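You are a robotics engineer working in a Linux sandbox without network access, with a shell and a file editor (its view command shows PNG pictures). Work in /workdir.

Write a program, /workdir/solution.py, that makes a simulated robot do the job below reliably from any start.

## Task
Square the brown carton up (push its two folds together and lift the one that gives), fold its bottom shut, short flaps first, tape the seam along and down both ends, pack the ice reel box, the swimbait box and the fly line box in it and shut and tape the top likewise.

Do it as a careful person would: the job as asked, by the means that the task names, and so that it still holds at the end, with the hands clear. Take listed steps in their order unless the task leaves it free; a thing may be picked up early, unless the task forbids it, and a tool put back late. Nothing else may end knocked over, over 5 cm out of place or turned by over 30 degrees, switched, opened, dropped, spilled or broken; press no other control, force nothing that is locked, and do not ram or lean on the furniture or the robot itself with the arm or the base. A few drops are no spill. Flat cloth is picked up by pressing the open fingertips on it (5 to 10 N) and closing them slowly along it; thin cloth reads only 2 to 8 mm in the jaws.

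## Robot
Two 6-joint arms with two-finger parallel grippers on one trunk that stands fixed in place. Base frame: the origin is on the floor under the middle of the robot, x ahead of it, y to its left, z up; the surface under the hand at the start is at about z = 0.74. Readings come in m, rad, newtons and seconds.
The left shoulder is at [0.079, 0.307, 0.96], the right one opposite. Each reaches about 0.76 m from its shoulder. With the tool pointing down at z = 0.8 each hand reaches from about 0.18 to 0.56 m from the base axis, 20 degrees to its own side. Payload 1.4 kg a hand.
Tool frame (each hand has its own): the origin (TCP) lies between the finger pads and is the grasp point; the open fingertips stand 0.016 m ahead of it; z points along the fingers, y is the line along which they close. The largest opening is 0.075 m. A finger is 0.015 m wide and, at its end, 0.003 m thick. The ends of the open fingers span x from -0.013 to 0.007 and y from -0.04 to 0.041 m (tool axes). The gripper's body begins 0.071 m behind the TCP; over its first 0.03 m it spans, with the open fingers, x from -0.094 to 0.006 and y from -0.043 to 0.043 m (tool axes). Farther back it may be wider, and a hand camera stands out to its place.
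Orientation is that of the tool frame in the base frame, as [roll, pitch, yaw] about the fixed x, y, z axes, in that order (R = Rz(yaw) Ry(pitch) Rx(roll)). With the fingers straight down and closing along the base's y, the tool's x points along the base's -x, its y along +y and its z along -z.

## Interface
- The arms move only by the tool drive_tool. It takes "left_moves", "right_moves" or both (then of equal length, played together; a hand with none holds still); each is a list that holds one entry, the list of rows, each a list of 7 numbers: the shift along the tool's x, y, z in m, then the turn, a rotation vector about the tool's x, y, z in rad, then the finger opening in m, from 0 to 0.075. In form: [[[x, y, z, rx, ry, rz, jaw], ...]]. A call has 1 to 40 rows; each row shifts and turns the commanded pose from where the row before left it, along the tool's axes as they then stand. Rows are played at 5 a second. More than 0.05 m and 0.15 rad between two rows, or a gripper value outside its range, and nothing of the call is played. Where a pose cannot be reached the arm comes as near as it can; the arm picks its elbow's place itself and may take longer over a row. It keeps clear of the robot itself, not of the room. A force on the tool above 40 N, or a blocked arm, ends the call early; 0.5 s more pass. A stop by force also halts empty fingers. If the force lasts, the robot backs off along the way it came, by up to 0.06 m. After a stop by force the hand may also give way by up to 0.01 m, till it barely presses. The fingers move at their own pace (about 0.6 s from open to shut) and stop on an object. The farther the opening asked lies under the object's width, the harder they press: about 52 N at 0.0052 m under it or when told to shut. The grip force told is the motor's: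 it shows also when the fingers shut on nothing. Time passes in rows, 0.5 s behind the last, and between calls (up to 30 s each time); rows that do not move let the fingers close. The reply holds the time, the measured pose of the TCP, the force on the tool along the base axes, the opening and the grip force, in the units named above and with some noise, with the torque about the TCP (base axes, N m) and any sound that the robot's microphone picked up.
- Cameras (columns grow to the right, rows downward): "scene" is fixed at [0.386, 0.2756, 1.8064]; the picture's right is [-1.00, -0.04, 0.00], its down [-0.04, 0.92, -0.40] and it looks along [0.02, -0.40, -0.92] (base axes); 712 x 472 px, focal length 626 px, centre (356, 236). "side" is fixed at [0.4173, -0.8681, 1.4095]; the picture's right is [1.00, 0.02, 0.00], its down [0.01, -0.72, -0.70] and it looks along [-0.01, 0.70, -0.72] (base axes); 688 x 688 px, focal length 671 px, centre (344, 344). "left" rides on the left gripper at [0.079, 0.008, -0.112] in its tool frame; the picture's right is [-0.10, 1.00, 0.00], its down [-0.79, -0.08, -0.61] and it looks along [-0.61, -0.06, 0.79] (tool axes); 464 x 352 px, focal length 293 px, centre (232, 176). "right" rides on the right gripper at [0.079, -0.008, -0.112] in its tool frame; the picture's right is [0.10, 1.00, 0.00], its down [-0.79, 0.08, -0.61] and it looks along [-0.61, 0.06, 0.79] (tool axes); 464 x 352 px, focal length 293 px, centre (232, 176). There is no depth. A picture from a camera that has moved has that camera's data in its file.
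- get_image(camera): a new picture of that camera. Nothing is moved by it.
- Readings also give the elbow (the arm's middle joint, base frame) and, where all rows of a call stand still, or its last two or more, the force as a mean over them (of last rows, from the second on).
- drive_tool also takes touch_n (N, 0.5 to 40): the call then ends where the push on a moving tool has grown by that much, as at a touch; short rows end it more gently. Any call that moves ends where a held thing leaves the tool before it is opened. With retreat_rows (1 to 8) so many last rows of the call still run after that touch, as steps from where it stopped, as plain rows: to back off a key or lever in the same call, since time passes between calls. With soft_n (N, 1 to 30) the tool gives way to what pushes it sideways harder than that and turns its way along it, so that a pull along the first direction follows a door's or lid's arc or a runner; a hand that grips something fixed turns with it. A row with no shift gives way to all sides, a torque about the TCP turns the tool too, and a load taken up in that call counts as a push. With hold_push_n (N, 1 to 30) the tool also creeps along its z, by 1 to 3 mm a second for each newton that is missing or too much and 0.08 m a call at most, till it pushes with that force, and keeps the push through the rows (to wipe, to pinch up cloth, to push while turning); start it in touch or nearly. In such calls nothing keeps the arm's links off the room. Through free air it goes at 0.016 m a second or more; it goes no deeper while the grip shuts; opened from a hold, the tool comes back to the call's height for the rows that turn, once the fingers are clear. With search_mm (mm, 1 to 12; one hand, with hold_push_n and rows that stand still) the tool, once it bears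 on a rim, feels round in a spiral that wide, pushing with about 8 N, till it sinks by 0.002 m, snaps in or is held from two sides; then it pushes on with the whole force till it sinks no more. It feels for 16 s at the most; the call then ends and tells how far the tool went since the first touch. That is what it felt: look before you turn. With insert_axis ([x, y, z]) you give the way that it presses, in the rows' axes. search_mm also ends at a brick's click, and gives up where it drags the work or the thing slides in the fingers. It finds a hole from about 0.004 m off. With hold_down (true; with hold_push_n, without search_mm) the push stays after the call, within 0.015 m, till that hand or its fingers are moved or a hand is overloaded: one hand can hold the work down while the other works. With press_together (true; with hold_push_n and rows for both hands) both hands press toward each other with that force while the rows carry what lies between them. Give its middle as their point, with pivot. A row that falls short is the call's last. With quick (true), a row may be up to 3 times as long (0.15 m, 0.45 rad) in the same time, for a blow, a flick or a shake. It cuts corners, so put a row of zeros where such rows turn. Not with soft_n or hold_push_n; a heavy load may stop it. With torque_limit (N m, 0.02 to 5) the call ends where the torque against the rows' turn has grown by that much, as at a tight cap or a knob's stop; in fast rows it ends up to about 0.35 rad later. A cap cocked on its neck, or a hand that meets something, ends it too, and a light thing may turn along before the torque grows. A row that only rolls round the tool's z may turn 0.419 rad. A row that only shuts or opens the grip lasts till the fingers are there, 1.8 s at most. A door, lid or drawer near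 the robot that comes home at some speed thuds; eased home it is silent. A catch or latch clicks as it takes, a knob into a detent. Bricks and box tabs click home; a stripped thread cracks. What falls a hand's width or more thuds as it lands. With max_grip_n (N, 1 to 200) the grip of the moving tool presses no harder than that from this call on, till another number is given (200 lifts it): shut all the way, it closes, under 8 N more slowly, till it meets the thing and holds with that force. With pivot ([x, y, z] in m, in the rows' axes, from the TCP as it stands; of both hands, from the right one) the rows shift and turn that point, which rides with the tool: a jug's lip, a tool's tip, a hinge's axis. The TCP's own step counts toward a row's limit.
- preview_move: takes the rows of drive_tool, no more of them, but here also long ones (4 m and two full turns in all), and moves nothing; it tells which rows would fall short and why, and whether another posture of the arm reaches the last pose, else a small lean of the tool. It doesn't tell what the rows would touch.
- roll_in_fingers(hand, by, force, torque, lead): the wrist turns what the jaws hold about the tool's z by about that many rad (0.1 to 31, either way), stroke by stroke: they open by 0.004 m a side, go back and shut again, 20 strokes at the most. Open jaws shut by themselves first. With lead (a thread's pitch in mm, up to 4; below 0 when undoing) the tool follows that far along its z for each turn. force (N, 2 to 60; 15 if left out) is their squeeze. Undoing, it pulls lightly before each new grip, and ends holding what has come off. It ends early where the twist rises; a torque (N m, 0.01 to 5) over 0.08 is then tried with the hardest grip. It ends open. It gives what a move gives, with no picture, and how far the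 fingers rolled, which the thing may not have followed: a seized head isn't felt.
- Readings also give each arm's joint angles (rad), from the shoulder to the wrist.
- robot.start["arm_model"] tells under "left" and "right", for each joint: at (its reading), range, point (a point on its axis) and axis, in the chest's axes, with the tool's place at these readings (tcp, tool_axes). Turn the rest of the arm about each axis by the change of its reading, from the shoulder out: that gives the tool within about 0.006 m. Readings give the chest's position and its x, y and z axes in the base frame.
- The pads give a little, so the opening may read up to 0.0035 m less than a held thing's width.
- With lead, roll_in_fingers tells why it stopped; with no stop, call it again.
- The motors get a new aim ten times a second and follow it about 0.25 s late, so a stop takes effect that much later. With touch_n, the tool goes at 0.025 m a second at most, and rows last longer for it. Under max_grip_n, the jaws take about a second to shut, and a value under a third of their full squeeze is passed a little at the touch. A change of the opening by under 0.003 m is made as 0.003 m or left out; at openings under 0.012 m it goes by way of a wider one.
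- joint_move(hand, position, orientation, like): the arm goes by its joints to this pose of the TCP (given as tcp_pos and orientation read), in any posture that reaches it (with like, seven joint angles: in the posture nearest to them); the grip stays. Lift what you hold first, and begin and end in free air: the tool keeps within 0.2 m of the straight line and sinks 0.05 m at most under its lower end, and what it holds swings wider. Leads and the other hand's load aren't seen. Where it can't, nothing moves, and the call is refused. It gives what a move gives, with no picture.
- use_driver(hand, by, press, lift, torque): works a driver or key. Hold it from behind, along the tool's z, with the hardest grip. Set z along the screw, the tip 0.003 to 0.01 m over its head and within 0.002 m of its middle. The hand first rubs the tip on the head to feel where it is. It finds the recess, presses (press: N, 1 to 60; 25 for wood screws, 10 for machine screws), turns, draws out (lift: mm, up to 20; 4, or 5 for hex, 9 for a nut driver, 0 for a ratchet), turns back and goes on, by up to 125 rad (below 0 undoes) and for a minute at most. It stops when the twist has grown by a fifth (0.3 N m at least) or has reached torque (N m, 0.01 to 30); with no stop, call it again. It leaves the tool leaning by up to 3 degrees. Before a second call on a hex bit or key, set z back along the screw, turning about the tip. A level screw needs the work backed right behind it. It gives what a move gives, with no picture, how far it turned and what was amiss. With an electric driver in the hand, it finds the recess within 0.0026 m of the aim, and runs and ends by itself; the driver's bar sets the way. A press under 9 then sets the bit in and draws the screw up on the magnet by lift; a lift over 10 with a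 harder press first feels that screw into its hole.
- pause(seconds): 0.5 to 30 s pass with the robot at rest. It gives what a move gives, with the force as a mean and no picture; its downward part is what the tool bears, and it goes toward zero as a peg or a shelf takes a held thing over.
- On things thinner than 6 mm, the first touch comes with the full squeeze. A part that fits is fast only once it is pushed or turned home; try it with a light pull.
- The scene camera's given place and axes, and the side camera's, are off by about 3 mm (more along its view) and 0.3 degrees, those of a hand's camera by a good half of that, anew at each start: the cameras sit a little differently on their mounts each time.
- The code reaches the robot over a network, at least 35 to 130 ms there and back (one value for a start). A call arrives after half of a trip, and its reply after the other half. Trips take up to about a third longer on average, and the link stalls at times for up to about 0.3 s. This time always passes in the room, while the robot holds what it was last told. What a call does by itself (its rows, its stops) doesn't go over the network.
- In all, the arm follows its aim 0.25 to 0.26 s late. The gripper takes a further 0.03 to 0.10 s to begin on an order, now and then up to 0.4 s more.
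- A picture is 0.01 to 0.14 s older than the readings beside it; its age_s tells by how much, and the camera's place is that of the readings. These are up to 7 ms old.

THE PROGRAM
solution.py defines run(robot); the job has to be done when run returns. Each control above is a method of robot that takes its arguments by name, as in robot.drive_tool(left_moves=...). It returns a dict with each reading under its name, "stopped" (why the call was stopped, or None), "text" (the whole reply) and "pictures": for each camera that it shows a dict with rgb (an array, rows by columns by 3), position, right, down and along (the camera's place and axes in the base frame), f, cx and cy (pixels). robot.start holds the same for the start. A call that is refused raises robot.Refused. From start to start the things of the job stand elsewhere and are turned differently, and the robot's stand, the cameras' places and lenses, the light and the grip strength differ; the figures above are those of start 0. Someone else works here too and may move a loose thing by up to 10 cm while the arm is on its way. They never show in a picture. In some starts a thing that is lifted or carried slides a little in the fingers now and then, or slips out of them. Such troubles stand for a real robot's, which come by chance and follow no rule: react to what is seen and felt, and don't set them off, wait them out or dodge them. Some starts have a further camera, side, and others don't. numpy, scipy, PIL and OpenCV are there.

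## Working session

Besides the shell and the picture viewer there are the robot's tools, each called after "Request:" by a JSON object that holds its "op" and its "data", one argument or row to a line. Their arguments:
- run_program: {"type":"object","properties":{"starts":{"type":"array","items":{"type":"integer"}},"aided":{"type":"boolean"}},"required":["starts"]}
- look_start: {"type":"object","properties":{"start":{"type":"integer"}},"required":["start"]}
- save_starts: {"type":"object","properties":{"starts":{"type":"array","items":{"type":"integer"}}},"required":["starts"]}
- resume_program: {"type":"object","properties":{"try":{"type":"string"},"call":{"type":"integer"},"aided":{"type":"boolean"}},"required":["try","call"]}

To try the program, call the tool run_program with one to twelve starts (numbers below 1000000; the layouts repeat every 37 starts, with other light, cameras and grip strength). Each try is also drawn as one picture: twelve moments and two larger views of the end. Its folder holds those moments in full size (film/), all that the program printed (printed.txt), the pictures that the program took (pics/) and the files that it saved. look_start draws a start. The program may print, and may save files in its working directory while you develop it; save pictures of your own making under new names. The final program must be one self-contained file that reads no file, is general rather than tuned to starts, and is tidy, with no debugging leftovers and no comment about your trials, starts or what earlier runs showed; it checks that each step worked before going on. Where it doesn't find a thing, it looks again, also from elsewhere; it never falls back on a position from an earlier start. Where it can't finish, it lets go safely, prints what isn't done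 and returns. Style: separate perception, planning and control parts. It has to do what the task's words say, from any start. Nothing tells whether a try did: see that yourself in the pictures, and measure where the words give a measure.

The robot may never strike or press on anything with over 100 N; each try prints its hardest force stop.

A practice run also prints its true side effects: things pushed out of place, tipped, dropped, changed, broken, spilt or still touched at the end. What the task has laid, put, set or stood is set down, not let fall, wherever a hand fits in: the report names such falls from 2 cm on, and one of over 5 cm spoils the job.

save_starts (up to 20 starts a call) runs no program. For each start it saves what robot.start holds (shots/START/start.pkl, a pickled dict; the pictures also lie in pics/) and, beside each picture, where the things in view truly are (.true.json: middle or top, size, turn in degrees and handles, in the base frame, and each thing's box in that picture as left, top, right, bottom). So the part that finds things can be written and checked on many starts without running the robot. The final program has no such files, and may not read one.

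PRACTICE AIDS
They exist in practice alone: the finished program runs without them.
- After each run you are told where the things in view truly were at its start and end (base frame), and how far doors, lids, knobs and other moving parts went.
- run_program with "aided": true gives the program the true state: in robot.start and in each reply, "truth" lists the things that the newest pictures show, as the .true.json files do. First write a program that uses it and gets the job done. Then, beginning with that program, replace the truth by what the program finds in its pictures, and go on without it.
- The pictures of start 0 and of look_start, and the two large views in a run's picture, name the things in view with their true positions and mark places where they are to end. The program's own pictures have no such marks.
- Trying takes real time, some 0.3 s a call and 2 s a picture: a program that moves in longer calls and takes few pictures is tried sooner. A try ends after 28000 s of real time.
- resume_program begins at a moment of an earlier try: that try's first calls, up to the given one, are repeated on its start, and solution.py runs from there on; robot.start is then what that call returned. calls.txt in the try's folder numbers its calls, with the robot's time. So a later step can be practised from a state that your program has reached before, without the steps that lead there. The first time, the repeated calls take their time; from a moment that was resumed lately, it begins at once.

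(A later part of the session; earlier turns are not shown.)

View /workdir/v/b.jpg

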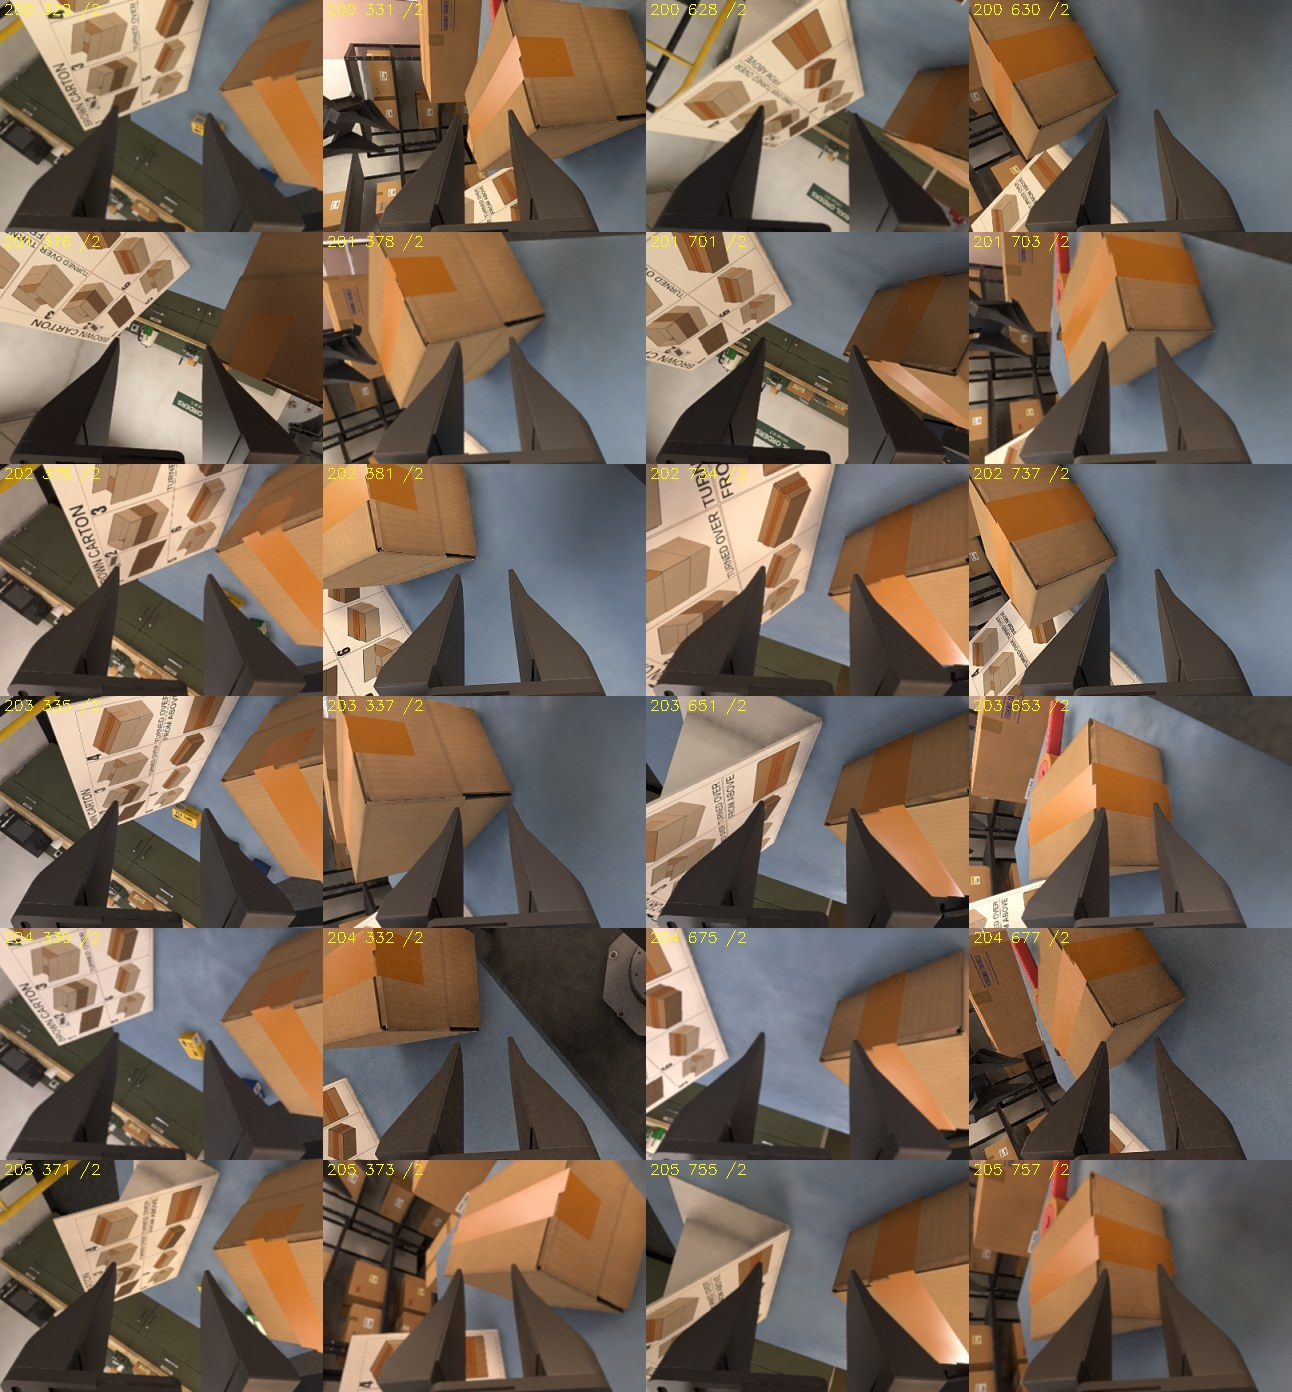

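View /workdir/v/a.jpg

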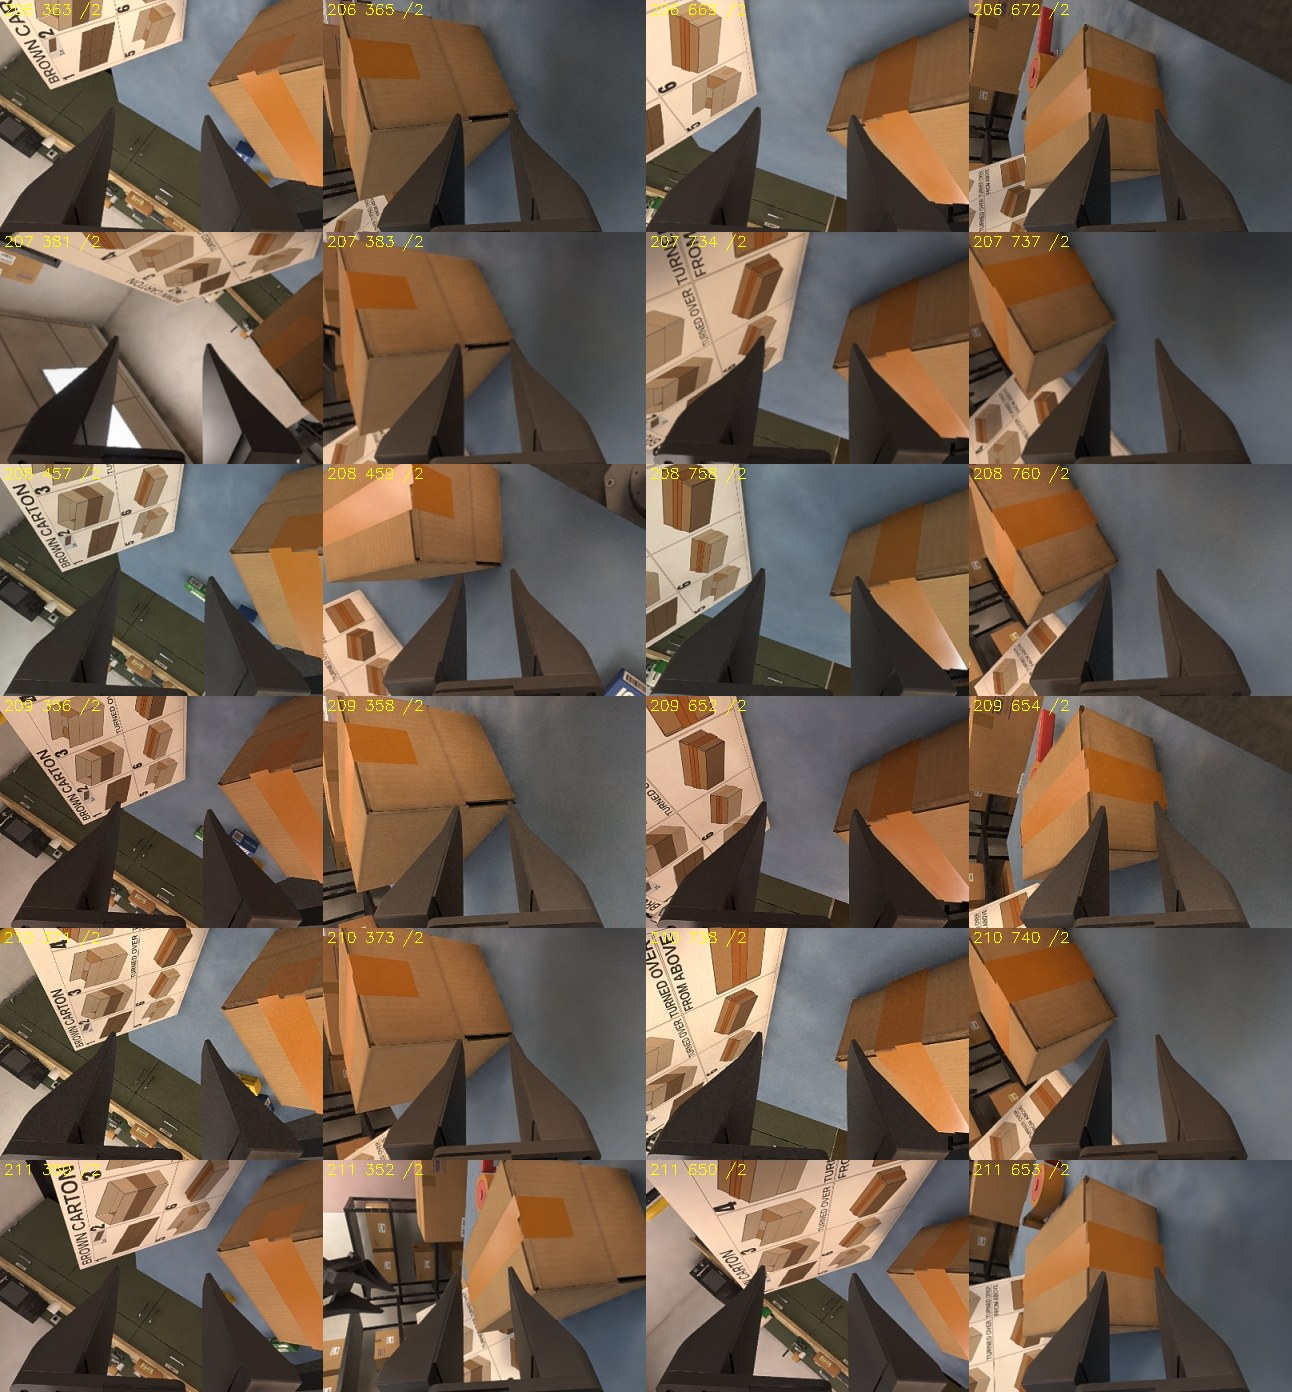

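```bash
cd /workdir && cmp solution.py clean_100.py && echo same && wc -l solution.py && ls runs | tail -5 && df -h /workdir | tail -1
```

```text
same
3240 solution.py
100_start207
100_start208
100_start209
100_start210
100_start211
/dev/vda        252G   14G   68G  17% /
```

Request:
{"op": "run_program", "data": {
  "starts": [212,213,214,215,216,217,218,219,220,221,222,223]
}}

```text
start 212: the program ran to its end; ended at 1411 s after 847 calls; force stops 0; side effects: none; picture: runs/101_start212/film.png
truly, at the start (base frame, m): brown carton middle [0.353, -0.176, 0.742], turned -71.0 degrees; ice reel box middle [0.3, 0.076, 0.76], turned 117.0 degrees; brown carton inside top [0.311, -0.191, 0.818], turned -71.0 degrees; swimbait box middle [0.458, 0.057, 0.755], turned 52.0 degrees; fly line box middle [0.409, 0.209, 0.757], turned -147.0 degrees; brown carton left wall middle [0.341, -0.143, 0.748], turned to 2.0 degrees (shut 90.0, open 0.0); brown carton left bottom flap middle [0.261, -0.171, 0.748], turned to 0.0 degrees (shut 90.0, open 0.0); brown carton front bottom flap middle [0.269, -0.205, 0.742], turned to 0.0 degrees (shut 90.0, open 0.0); brown carton left top flap middle [0.421, -0.114, 0.748], turned to 0.0 degrees (shut 90.0, open 0.0); brown carton front top flap middle [0.437, -0.146, 0.742], turned to 0.0 degrees (shut 90.0, open 0.0); brown carton back wall middle [0.403, -0.317, 0.751], turned to 178.0 degrees (shut 90.0, open 0.0); brown carton back bottom flap middle [0.319, -0.347, 0.751], turned to 0.0 degrees (shut 90.0, open 0.0); brown carton back top flap middle [0.486, -0.288, 0.751], turned to 0.0 degrees (shut 90.0, open 0.0); brown carton right wall middle [0.414, -0.351, 0.744], turned to 2.0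 degrees (shut 90.0, open 0.0); brown carton right bottom flap middle [0.334, -0.379, 0.744], turned to -0.0 degrees (shut 90.0, open 0.0); brown carton right top flap middle [0.494, -0.322, 0.744], turned to -0.0 degrees (shut 90.0, open 0.0)
truly, at the end (base frame, m): brown carton middle [0.47, -0.122, 0.792], turned -39.0 degrees; brown carton back top flap middle [0.403, -0.216, 0.843], turned to 90.3 degrees (shut 90.0, open 0.0); brown carton right top flap middle [0.481, -0.231, 0.839], turned to 90.2 degrees (shut 90.0, open 0.0); brown carton back wall middle [0.379, -0.245, 0.792], turned to 92.6 degrees (shut 90.0, open 0.0); brown carton left top flap middle [0.368, -0.136, 0.839], turned to 90.0 degrees (shut 90.0, open 0.0); brown carton front top flap middle [0.446, -0.152, 0.843], turned to 90.3 degrees (shut 90.0, open 0.0); brown carton right wall middle [0.511, -0.254, 0.792], turned to 87.4 degrees (shut 90.0, open 0.0); brown carton left wall middle [0.337, -0.114, 0.792], turned to 87.4 degrees (shut 90.0, open 0.0); brown carton back bottom flap middle [0.403, -0.216, 0.742], turned to 90.0 degrees (shut 90.0, open 0.0); red tape gun middle [0.416, -0.545, 0.769], turned 10.0 degrees
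truly, parts that move: brown carton left wall turns from 90 (shut) to 0 (open) degrees: 2 at the start, 2 to 135 on the way, 87.4 at the end; brown carton left bottom flap turns from 90 (shut) to 0 (open) degrees: 0 at the start, -5.2 to 148.2 on the way, 89.7 at the end; brown carton front bottom flap turns from 90 (shut) to 0 (open) degrees: 0 at the start, 0 to 90.3 on the way, 90 at the end; brown carton left top flap turns from 90 (shut) to 0 (open) degrees: 0 at the start, 0 to 145 on the way, 90 at the end; brown carton front top flap turns from 90 (shut) to 0 (open) degrees: 0 at the start, -0.6 to 90.3 on the way, 90.3 at the end; brown carton back wall turns from 90 (shut) to 0 (open) degrees: 178 at the start, 45 to 178 on the way, 92.6 at the end; brown carton back bottom flap turns from 90 (shut) to 0 (open) degrees: 0 at the start, -1.5 to 90.3 on the way, 90 at the end; brown carton back top flap turns from 90 (shut) to 0 (open) degrees: 0 at the start, -0.9 to 90.3 on the way, 90.3 at the end
trying again: the ice reel box is not where it was
The carton is packed and taped shut.

start 213: the program ran to its end; ended at 1268 s after 657 calls; force stops 0; side effects: none; picture: runs/101_start213/film.png
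truly, at the start (base frame, m): ice reel box middle [0.363, 0.247, 0.76], turned -10.0 degrees; brown carton inside top [0.263, -0.017, 0.818], turned -86.0 degrees; swimbait box middle [0.582, 0.224, 0.755], turned -98.0 degrees; fly line box middle [0.471, 0.29, 0.757], turned 97.0 degrees; brown carton front bottom flap middle [0.218, -0.02, 0.742], turned to 0.0 degrees (shut 90.0, open 0.0); brown carton left wall middle [0.305, 0.021, 0.748], turned to 2.0 degrees (shut 90.0, open 0.0); brown carton left bottom flap middle [0.22, 0.015, 0.748], turned to 0.0 degrees (shut 90.0, open 0.0); brown carton back wall middle [0.317, -0.164, 0.751], turned to 178.0 degrees (shut 90.0, open 0.0); brown carton back bottom flap middle [0.229, -0.17, 0.751], turned to 0.0 degrees (shut 90.0, open 0.0); brown carton front top flap middle [0.396, -0.008, 0.742], turned to 0.0 degrees (shut 90.0, open 0.0); brown carton left top flap middle [0.389, 0.027, 0.748], turned to 0.0 degrees (shut 90.0, open 0.0); brown carton right wall middle [0.32, -0.199, 0.744], turned to 2.0 degrees (shut 90.0, open 0.0); brown carton right bottom flap middle [0.235, -0.205, 0.744], turned to -0.0 degrees (shut 90.0, open 0.0); brown carton back top flap middle [0.406, -0.158, 0.751], turned to 0.0 degrees (shut 90.0, open 0.0); brown carton right top flap middle [0.404, -0.193, 0.744], turned to -0.0 degrees (shut 90.0, open 0.0); red tape gun middle [0.414, -0.396, 0.769], turned 10.0 degrees
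truly, at the end (base frame, m): brown carton middle [0.466, -0.126, 0.792], turned -39.0 degrees; brown carton back top flap middle [0.395, -0.217, 0.843], turned to 90.3 degrees (shut 90.0, open 0.0); brown carton right top flap middle [0.475, -0.234, 0.839], turned to 90.2 degrees (shut 90.0, open 0.0); brown carton back wall middle [0.371, -0.247, 0.792], turned to 91.6 degrees (shut 90.0, open 0.0); brown carton left top flap middle [0.362, -0.139, 0.839], turned to 90.4 degrees (shut 90.0, open 0.0); brown carton front top flap middle [0.441, -0.155, 0.843], turned to 90.3 degrees (shut 90.0, open 0.0); red tape gun middle [0.413, -0.396, 0.769], turned 10.0 degrees; brown carton right wall middle [0.505, -0.257, 0.792], turned to 88.4 degrees (shut 90.0, open 0.0); brown carton left wall middle [0.332, -0.115, 0.792], turned to 88.4 degrees (shut 90.0, open 0.0); brown carton front bottom flap middle [0.441, -0.155, 0.742], turned to 90.0 degrees (shut 90.0, open 0.0)
truly, parts that move: brown carton front bottom flap turns from 90 (shut) to 0 (open) degrees: 0 at the start, -1.5 to 90.4 on the way, 90 at the end; brown carton left wall turns from 90 (shut) to 0 (open) degrees: 2 at the start, 2 to 135 on the way, 88.4 at the end; brown carton left bottom flap turns from 90 (shut) to 0 (open) degrees: 0 at the start, -5.2 to 147.1 on the way, 89.7 at the end; brown carton back wall turns from 90 (shut) to 0 (open) degrees: 178 at the start, 45 to 178 on the way, 91.6 at the end; brown carton back bottom flap turns from 90 (shut) to 0 (open) degrees: 0 at the start, 0 to 90.4 on the way, 90 at the end; brown carton front top flap turns from 90 (shut) to 0 (open) degrees: 0 at the start, 0 to 90.3 on the way, 90.3 at the end; brown carton left top flap turns from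 90 (shut) to 0 (open) degrees: 0 at the start, 0 to 149 on the way, 90.4 at the end; brown carton right wall turns from 90 (shut) to 0 (open) degrees: 2 at the start, 2 to 135 on the way, 88.4 at the end
The carton is packed and taped shut.

start 214: the program ran to its end; ended at 800 s after 490 calls; force stops 0; side effects: none; picture: runs/101_start214/film.png
truly, at the start (base frame, m): ice reel box middle [0.404, 0.059, 0.76], turned -111.0 degrees; brown carton inside top [0.479, -0.173, 0.818], turned -87.0 degrees; swimbait box middle [0.574, 0.136, 0.755], turned -4.0 degrees; fly line box middle [0.66, 0.001, 0.757], turned 163.0 degrees; brown carton front bottom flap middle [0.435, -0.176, 0.742], turned to 0.0 degrees (shut 90.0, open 0.0); brown carton left bottom flap middle [0.437, -0.14, 0.748], turned to 0.0 degrees (shut 90.0, open 0.0); brown carton back bottom flap middle [0.442, -0.325, 0.751], turned to 0.0 degrees (shut 90.0, open 0.0); brown carton right bottom flap middle [0.447, -0.36, 0.744], turned to -0.0 degrees (shut 90.0, open 0.0); brown carton left wall middle [0.522, -0.136, 0.748], turned to 2.0 degrees (shut 90.0, open 0.0); brown carton back wall middle [0.531, -0.321, 0.751], turned to 178.0 degrees (shut 90.0, open 0.0); brown carton right wall middle [0.532, -0.356, 0.744], turned to 2.0 degrees (shut 90.0, open 0.0); brown carton left top flap middle [0.607, -0.132, 0.748], turned to 0.0 degrees (shut 90.0, open 0.0); brown carton front top flap middle [0.612, -0.167, 0.742], turned to 0.0 degrees (shut 90.0, open 0.0); brown carton back top flap middle [0.619, -0.317, 0.751], turned to 0.0 degrees (shut 90.0, open 0.0); brown carton right top flap middle [0.617, -0.352, 0.744], turned to -0.0 degrees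 (shut 90.0, open 0.0)
truly, at the end (base frame, m): brown carton middle [0.434, 0.127, 0.792], turned -45.0 degrees; ice reel box middle [0.413, 0.092, 0.766], turned -44.0 degrees; brown carton inside top [0.381, 0.072, 0.748], turned -45.0 degrees; fly line box middle [0.66, 0.001, 0.757], turned 163.0 degrees; brown carton left top flap middle [0.303, 0.148, 0.877], turned to 0.0 degrees (shut 90.0, open 0.0); brown carton left wall middle [0.303, 0.148, 0.792], turned to 87.4 degrees (shut 90.0, open 0.0); brown carton front top flap middle [0.434, 0.126, 0.881], turned to 1.2 degrees (shut 90.0, open 0.0); brown carton front bottom flap middle [0.408, 0.1, 0.742], turned to 90.2 degrees (shut 90.0, open 0.0); brown carton back top flap middle [0.331, 0.012, 0.881], turned to -1.2 degrees (shut 90.0, open 0.0)
truly, parts that move: brown carton front bottom flap turns from 90 (shut) to 0 (open) degrees: 0 at the start, -1.5 to 90.3 on the way, 90.2 at the end; brown carton left bottom flap turns from 90 (shut) to 0 (open) degrees: 0 at the start, -5.2 to 146 on the way, 90 at the end; brown carton back bottom flap turns from 90 (shut) to 0 (open) degrees: 0 at the start, 0 to 90.3 on the way, 90.2 at the end; brown carton right bottom flap turns from 90 (shut) to 0 (open) degrees: -0 at the start, -1.1 to 147.6 on the way, 89.9 at the end; brown carton left wall turns from 90 (shut) to 0 (open) degrees: 2 at the start, 2 to 135 on the way, 87.4 at the end; brown carton back wall turns from 90 (shut) to 0 (open) degrees: 178 at the start, 45 to 178 on the way, 92.6 at the end; brown carton right wall turns from 90 (shut) to 0 (open) degrees: 2 at the start, 2 to 135 on the way, 87.4 at the end; brown carton left top flap turns from 90 (shut) to 0 (open) degrees: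 0 at the start, 0 to 0 on the way, 0 at the end
Giving up: operands could not be broadcast together with remapped shapes [original->remapped]: (4,3,3)->(4,newaxis,newaxis) (3,3,4)->(3,newaxis,newaxis)  and requested shape (3,4). Not done: packing the fly line box, packing the swimbait box, folding the top's short flaps, folding the top's long flaps, taping the top, putting the tape gun back.

start 215: the program ran to its end; ended at 1322 s after 754 calls; force stops 0; side effects: none; picture: runs/101_start215/film.png
truly, at the start (base frame, m): brown carton middle [0.417, -0.142, 0.742], turned -68.0 degrees; ice reel box middle [0.37, 0.036, 0.76], turned -176.0 degrees; brown carton inside top [0.376, -0.159, 0.818], turned -68.0 degrees; swimbait box middle [0.33, 0.151, 0.755], turned 127.0 degrees; fly line box middle [0.546, 0.108, 0.757], turned 106.0 degrees; brown carton back bottom flap middle [0.391, -0.314, 0.751], turned to 0.0 degrees (shut 90.0, open 0.0); brown carton back wall middle [0.474, -0.281, 0.751], turned to 178.0 degrees (shut 90.0, open 0.0); brown carton right bottom flap middle [0.408, -0.345, 0.744], turned to -0.0 degrees (shut 90.0, open 0.0); brown carton front bottom flap middle [0.335, -0.175, 0.742], turned to 0.0 degrees (shut 90.0, open 0.0); brown carton right wall middle [0.487, -0.314, 0.744], turned to 2.0 degrees (shut 90.0, open 0.0); brown carton left bottom flap middle [0.325, -0.141, 0.748], turned to 0.0 degrees (shut 90.0, open 0.0); brown carton left wall middle [0.404, -0.109, 0.748], turned to 2.0 degrees (shut 90.0, open 0.0); brown carton back top flap middle [0.556, -0.247, 0.751], turned to 0.0 degrees (shut 90.0, open 0.0); brown carton right top flap middle [0.566, -0.281, 0.744], turned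 to -0.0 degrees (shut 90.0, open 0.0); brown carton front top flap middle [0.5, -0.109, 0.742], turned to 0.0 degrees (shut 90.0, open 0.0); brown carton left top flap middle [0.483, -0.078, 0.748], turned to 0.0 degrees (shut 90.0, open 0.0)
truly, at the end (base frame, m): brown carton middle [0.47, -0.129, 0.792], turned -39.0 degrees; brown carton back top flap middle [0.403, -0.223, 0.843], turned to 90.3 degrees (shut 90.0, open 0.0); brown carton back wall middle [0.379, -0.253, 0.792], turned to 92.6 degrees (shut 90.0, open 0.0); red tape gun middle [0.421, -0.552, 0.769], turned 23.0 degrees; brown carton right top flap middle [0.481, -0.238, 0.839], turned to 90.2 degrees (shut 90.0, open 0.0); brown carton left top flap middle [0.368, -0.144, 0.839], turned to 90.9 degrees (shut 90.0, open 0.0); brown carton front top flap middle [0.446, -0.159, 0.843], turned to 90.3 degrees (shut 90.0, open 0.0); brown carton right wall middle [0.512, -0.261, 0.792], turned to 87.4 degrees (shut 90.0, open 0.0); brown carton back bottom flap middle [0.403, -0.223, 0.742], turned to 90.0 degrees (shut 90.0, open 0.0); brown carton left wall middle [0.337, -0.122, 0.792], turned to 87.4 degrees (shut 90.0, open 0.0)
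truly, parts that move: brown carton back bottom flap turns from 90 (shut) to 0 (open) degrees: 0 at the start, 0 to 90.3 on the way, 90 at the end; brown carton back wall turns from 90 (shut) to 0 (open) degrees: 178 at the start, 45 to 178 on the way, 92.6 at the end; brown carton right bottom flap turns from 90 (shut) to 0 (open) degrees: -0 at the start, -0.7 to 146.9 on the way, 89.7 at the end; brown carton front bottom flap turns from 90 (shut) to 0 (open) degrees: 0 at the start, 0 to 90.3 on the way, 90 at the end; brown carton right wall turns from 90 (shut) to 0 (open) degrees: 2 at the start, 2 to 135 on the way, 87.4 at the end; brown carton left bottom flap turns from 90 (shut) to 0 (open) degrees: 0 at the start, -5.2 to 147.2 on the way, 89.7 at the end; brown carton left wall turns from 90 (shut) to 0 (open) degrees: 2 at the start, 2 to 135 on the way, 87.4 at the end; brown carton back top flap turns from 90 (shut) to 0 (open) degrees: 0 at the start, -1.8 to 90.4 on the way, 90.3 at the end
trying again: the swimbait box is not where it was
The carton is packed and taped shut.

start 216: the program ran to its end; ended at 1218 s after 653 calls; force stops 0; side effects: none; picture: runs/101_start216/film.png
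truly, at the start (base frame, m): brown carton middle [0.325, -0.199, 0.742], turned -74.0 degrees; ice reel box middle [0.233, 0.033, 0.76], turned -143.0 degrees; brown carton inside top [0.282, -0.211, 0.818], turned -74.0 degrees; swimbait box middle [0.34, 0.032, 0.755], turned -101.0 degrees; fly line box middle [0.454, 0.037, 0.757], turned -77.0 degrees; brown carton left wall middle [0.315, -0.165, 0.748], turned to 2.0 degrees (shut 90.0, open 0.0); brown carton front bottom flap middle [0.239, -0.224, 0.742], turned to 0.0 degrees (shut 90.0, open 0.0); brown carton left bottom flap middle [0.233, -0.189, 0.748], turned to 0.0 degrees (shut 90.0, open 0.0); brown carton back wall middle [0.367, -0.343, 0.751], turned to 178.0 degrees (shut 90.0, open 0.0); brown carton back bottom flap middle [0.282, -0.368, 0.751], turned to 0.0 degrees (shut 90.0, open 0.0); brown carton left top flap middle [0.396, -0.141, 0.748], turned to 0.0 degrees (shut 90.0, open 0.0); brown carton front top flap middle [0.41, -0.174, 0.742], turned to 0.0 degrees (shut 90.0, open 0.0); brown carton back top flap middle [0.452, -0.317, 0.751], turned to 0.0 degrees (shut 90.0, open 0.0); brown carton right top flap middle [0.458, -0.352, 0.744], turned to -0.0 degrees (shut 90.0, open 0.0); carton leaflet middle [0.656, -0.162, 0.873], turned -98.0 degrees; red tape gun middle [0.364, -0.596, 0.769], turned 10.0 degrees
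truly, at the end (base frame, m): brown carton middle [0.443, -0.133, 0.792], turned -52.0 degrees; red tape gun middle [0.358, -0.602, 0.769], turned 10.0 degrees; brown carton back wall middle [0.325, -0.233, 0.792], turned to 92.0 degrees (shut 90.0, open 0.0); brown carton back top flap middle [0.355, -0.209, 0.843], turned to 90.3 degrees (shut 90.0, open 0.0); brown carton right top flap middle [0.429, -0.242, 0.839], turned to 90.2 degrees (shut 90.0, open 0.0); brown carton right wall middle [0.453, -0.271, 0.792], turned to 88.0 degrees (shut 90.0, open 0.0); brown carton front top flap middle [0.413, -0.157, 0.843], turned to 90.3 degrees (shut 90.0, open 0.0); brown carton left top flap middle [0.339, -0.124, 0.839], turned to 90.5 degrees (shut 90.0, open 0.0); brown carton front bottom flap middle [0.413, -0.157, 0.742], turned to 90.0 degrees (shut 90.0, open 0.0); brown carton left wall middle [0.315, -0.095, 0.792], turned to 88.0 degrees (shut 90.0, open 0.0)
truly, parts that move: brown carton left wall turns from 90 (shut) to 0 (open) degrees: 2 at the start, 2 to 135 on the way, 88 at the end; brown carton front bottom flap turns from 90 (shut) to 0 (open) degrees: 0 at the start, 0 to 90.3 on the way, 90 at the end; brown carton left bottom flap turns from 90 (shut) to 0 (open) degrees: 0 at the start, -5.2 to 146.3 on the way, 89.7 at the end; brown carton back wall turns from 90 (shut) to 0 (open) degrees: 178 at the start, 45 to 178 on the way, 92 at the end; brown carton back bottom flap turns from 90 (shut) to 0 (open) degrees: 0 at the start, -1.1 to 90.3 on the way, 90 at the end; brown carton left top flap turns from 90 (shut) to 0 (open) degrees: 0 at the start, 0 to 149.4 on the way, 90.5 at the end; brown carton front top flap turns from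 90 (shut) to 0 (open) degrees: 0 at the start, 0 to 90.4 on the way, 90.3 at the end; brown carton back top flap turns from 90 (shut) to 0 (open) degrees: 0 at the start, -1.7 to 90.4 on the way, 90.3 at the end
trying again: the swimbait box is not where it was
The carton is packed and taped shut.

start 217: the program ran to its end; ended at 762 s after 384 calls; force stops 0; side effects: none; picture: runs/101_start217/film.png
truly, at the start (base frame, m): brown carton middle [0.299, -0.189, 0.742], turned -76.0 degrees; ice reel box middle [0.257, 0.108, 0.76], turned -31.0 degrees; brown carton inside top [0.255, -0.2, 0.818], turned -76.0 degrees; swimbait box middle [0.437, 0.033, 0.755], turned -17.0 degrees; fly line box middle [0.391, 0.136, 0.757], turned -99.0 degrees; brown carton back wall middle [0.336, -0.334, 0.751], turned to 178.0 degrees (shut 90.0, open 0.0); brown carton back bottom flap middle [0.25, -0.356, 0.751], turned to 0.0 degrees (shut 90.0, open 0.0); brown carton left wall middle [0.29, -0.155, 0.748], turned to 2.0 degrees (shut 90.0, open 0.0); brown carton front bottom flap middle [0.213, -0.211, 0.742], turned to 0.0 degrees (shut 90.0, open 0.0); brown carton left bottom flap middle [0.208, -0.176, 0.748], turned to 0.0 degrees (shut 90.0, open 0.0); brown carton right wall middle [0.345, -0.368, 0.744], turned to 2.0 degrees (shut 90.0, open 0.0); brown carton right bottom flap middle [0.262, -0.389, 0.744], turned to -0.0 degrees (shut 90.0, open 0.0); brown carton back top flap middle [0.422, -0.312, 0.751], turned to 0.0 degrees (shut 90.0, open 0.0); brown carton front top flap middle [0.385, -0.167, 0.742], turned to 0.0 degrees (shut 90.0, open 0.0); brown carton left top flap middle [0.372, -0.134, 0.748], turned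 to 0.0 degrees (shut 90.0, open 0.0); brown carton right top flap middle [0.427, -0.347, 0.744], turned to -0.0 degrees (shut 90.0, open 0.0)
truly, at the end (base frame, m): brown carton middle [0.469, -0.136, 0.866], turned 143.0 degrees; ice reel box middle [0.466, 0.296, 0.76], turned -31.0 degrees; brown carton inside top [0.423, -0.197, 0.911], turned 143.0 degrees; swimbait box middle [0.319, 0.305, 0.755], turned 43.0 degrees; fly line box middle [0.391, 0.223, 0.757], turned -39.0 degrees; brown carton back bottom flap middle [0.387, -0.233, 0.944], turned to 45.0 degrees (shut 90.0, open 0.0); brown carton back wall middle [0.371, -0.254, 0.866], turned to 92.6 degrees (shut 90.0, open 0.0); brown carton left bottom flap middle [0.48, -0.238, 0.914], turned to 89.3 degrees (shut 90.0, open 0.0); brown carton right bottom flap middle [0.36, -0.152, 0.914], turned to 89.0 degrees (shut 90.0, open 0.0); brown carton front bottom flap middle [0.451, -0.16, 0.941], turned to 51.0 degrees (shut 90.0, open 0.0); brown carton left wall middle [0.509, -0.263, 0.866], turned to 87.4 degrees (shut 90.0, open 0.0); brown carton right wall middle [0.331, -0.127, 0.866], turned to 87.4 degrees (shut 90.0, open 0.0); brown carton back top flap middle [0.371, -0.254, 0.778], turned to -0.4 degrees (shut 90.0, open 0.0); brown carton left top flap middle [0.509, -0.263, 0.782], turned to 0.0 degrees (shut 90.0, open 0.0); brown carton right top flap middle [0.331, -0.127, 0.782], turned to -0.0 degrees (shut 90.0, open 0.0)
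truly, parts that move: brown carton back wall turns from 90 (shut) to 0 (open) degrees: 178 at the start, 45 to 178 on the way, 92.6 at the end; brown carton back bottom flap turns from 90 (shut) to 0 (open) degrees: 0 at the start, 0 to 79.7 on the way, 45 at the end; brown carton left wall turns from 90 (shut) to 0 (open) degrees: 2 at the start, 2 to 135 on the way, 87.4 at the end; brown carton front bottom flap turns from 90 (shut) to 0 (open) degrees: 0 at the start, -1 to 90 on the way, 51 at the end; brown carton left bottom flap turns from 90 (shut) to 0 (open) degrees: 0 at the start, -5.4 to 147.8 on the way, 89.3 at the end; brown carton right wall turns from 90 (shut) to 0 (open) degrees: 2 at the start, 2 to 135 on the way, 87.4 at the end; brown carton right bottom flap turns from 90 (shut) to 0 (open) degrees: -0 at the start, -0.2 to 146.9 on the way, 89 at the end; brown carton back top flap turns from 90 (shut) to 0 (open) degrees: 0 at the start, -0.4 to 3.4 on the way, -0.4 at the end
trying again: the tape gun has slipped out of the fingers
trying again: the tape gun is not where it was
Giving up: the tape gun is nowhere to be seen. Not done: taping the bottom, turning the carton over, packing the ice reel box, packing the fly line box, packing the swimbait box, folding the top's short flaps, folding the top's long flaps, taping the top, putting the tape gun back.

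start 218: the program ran to its end; ended at 1216 s after 677 calls; force stops 0; side effects: none; picture: runs/101_start218/film.png
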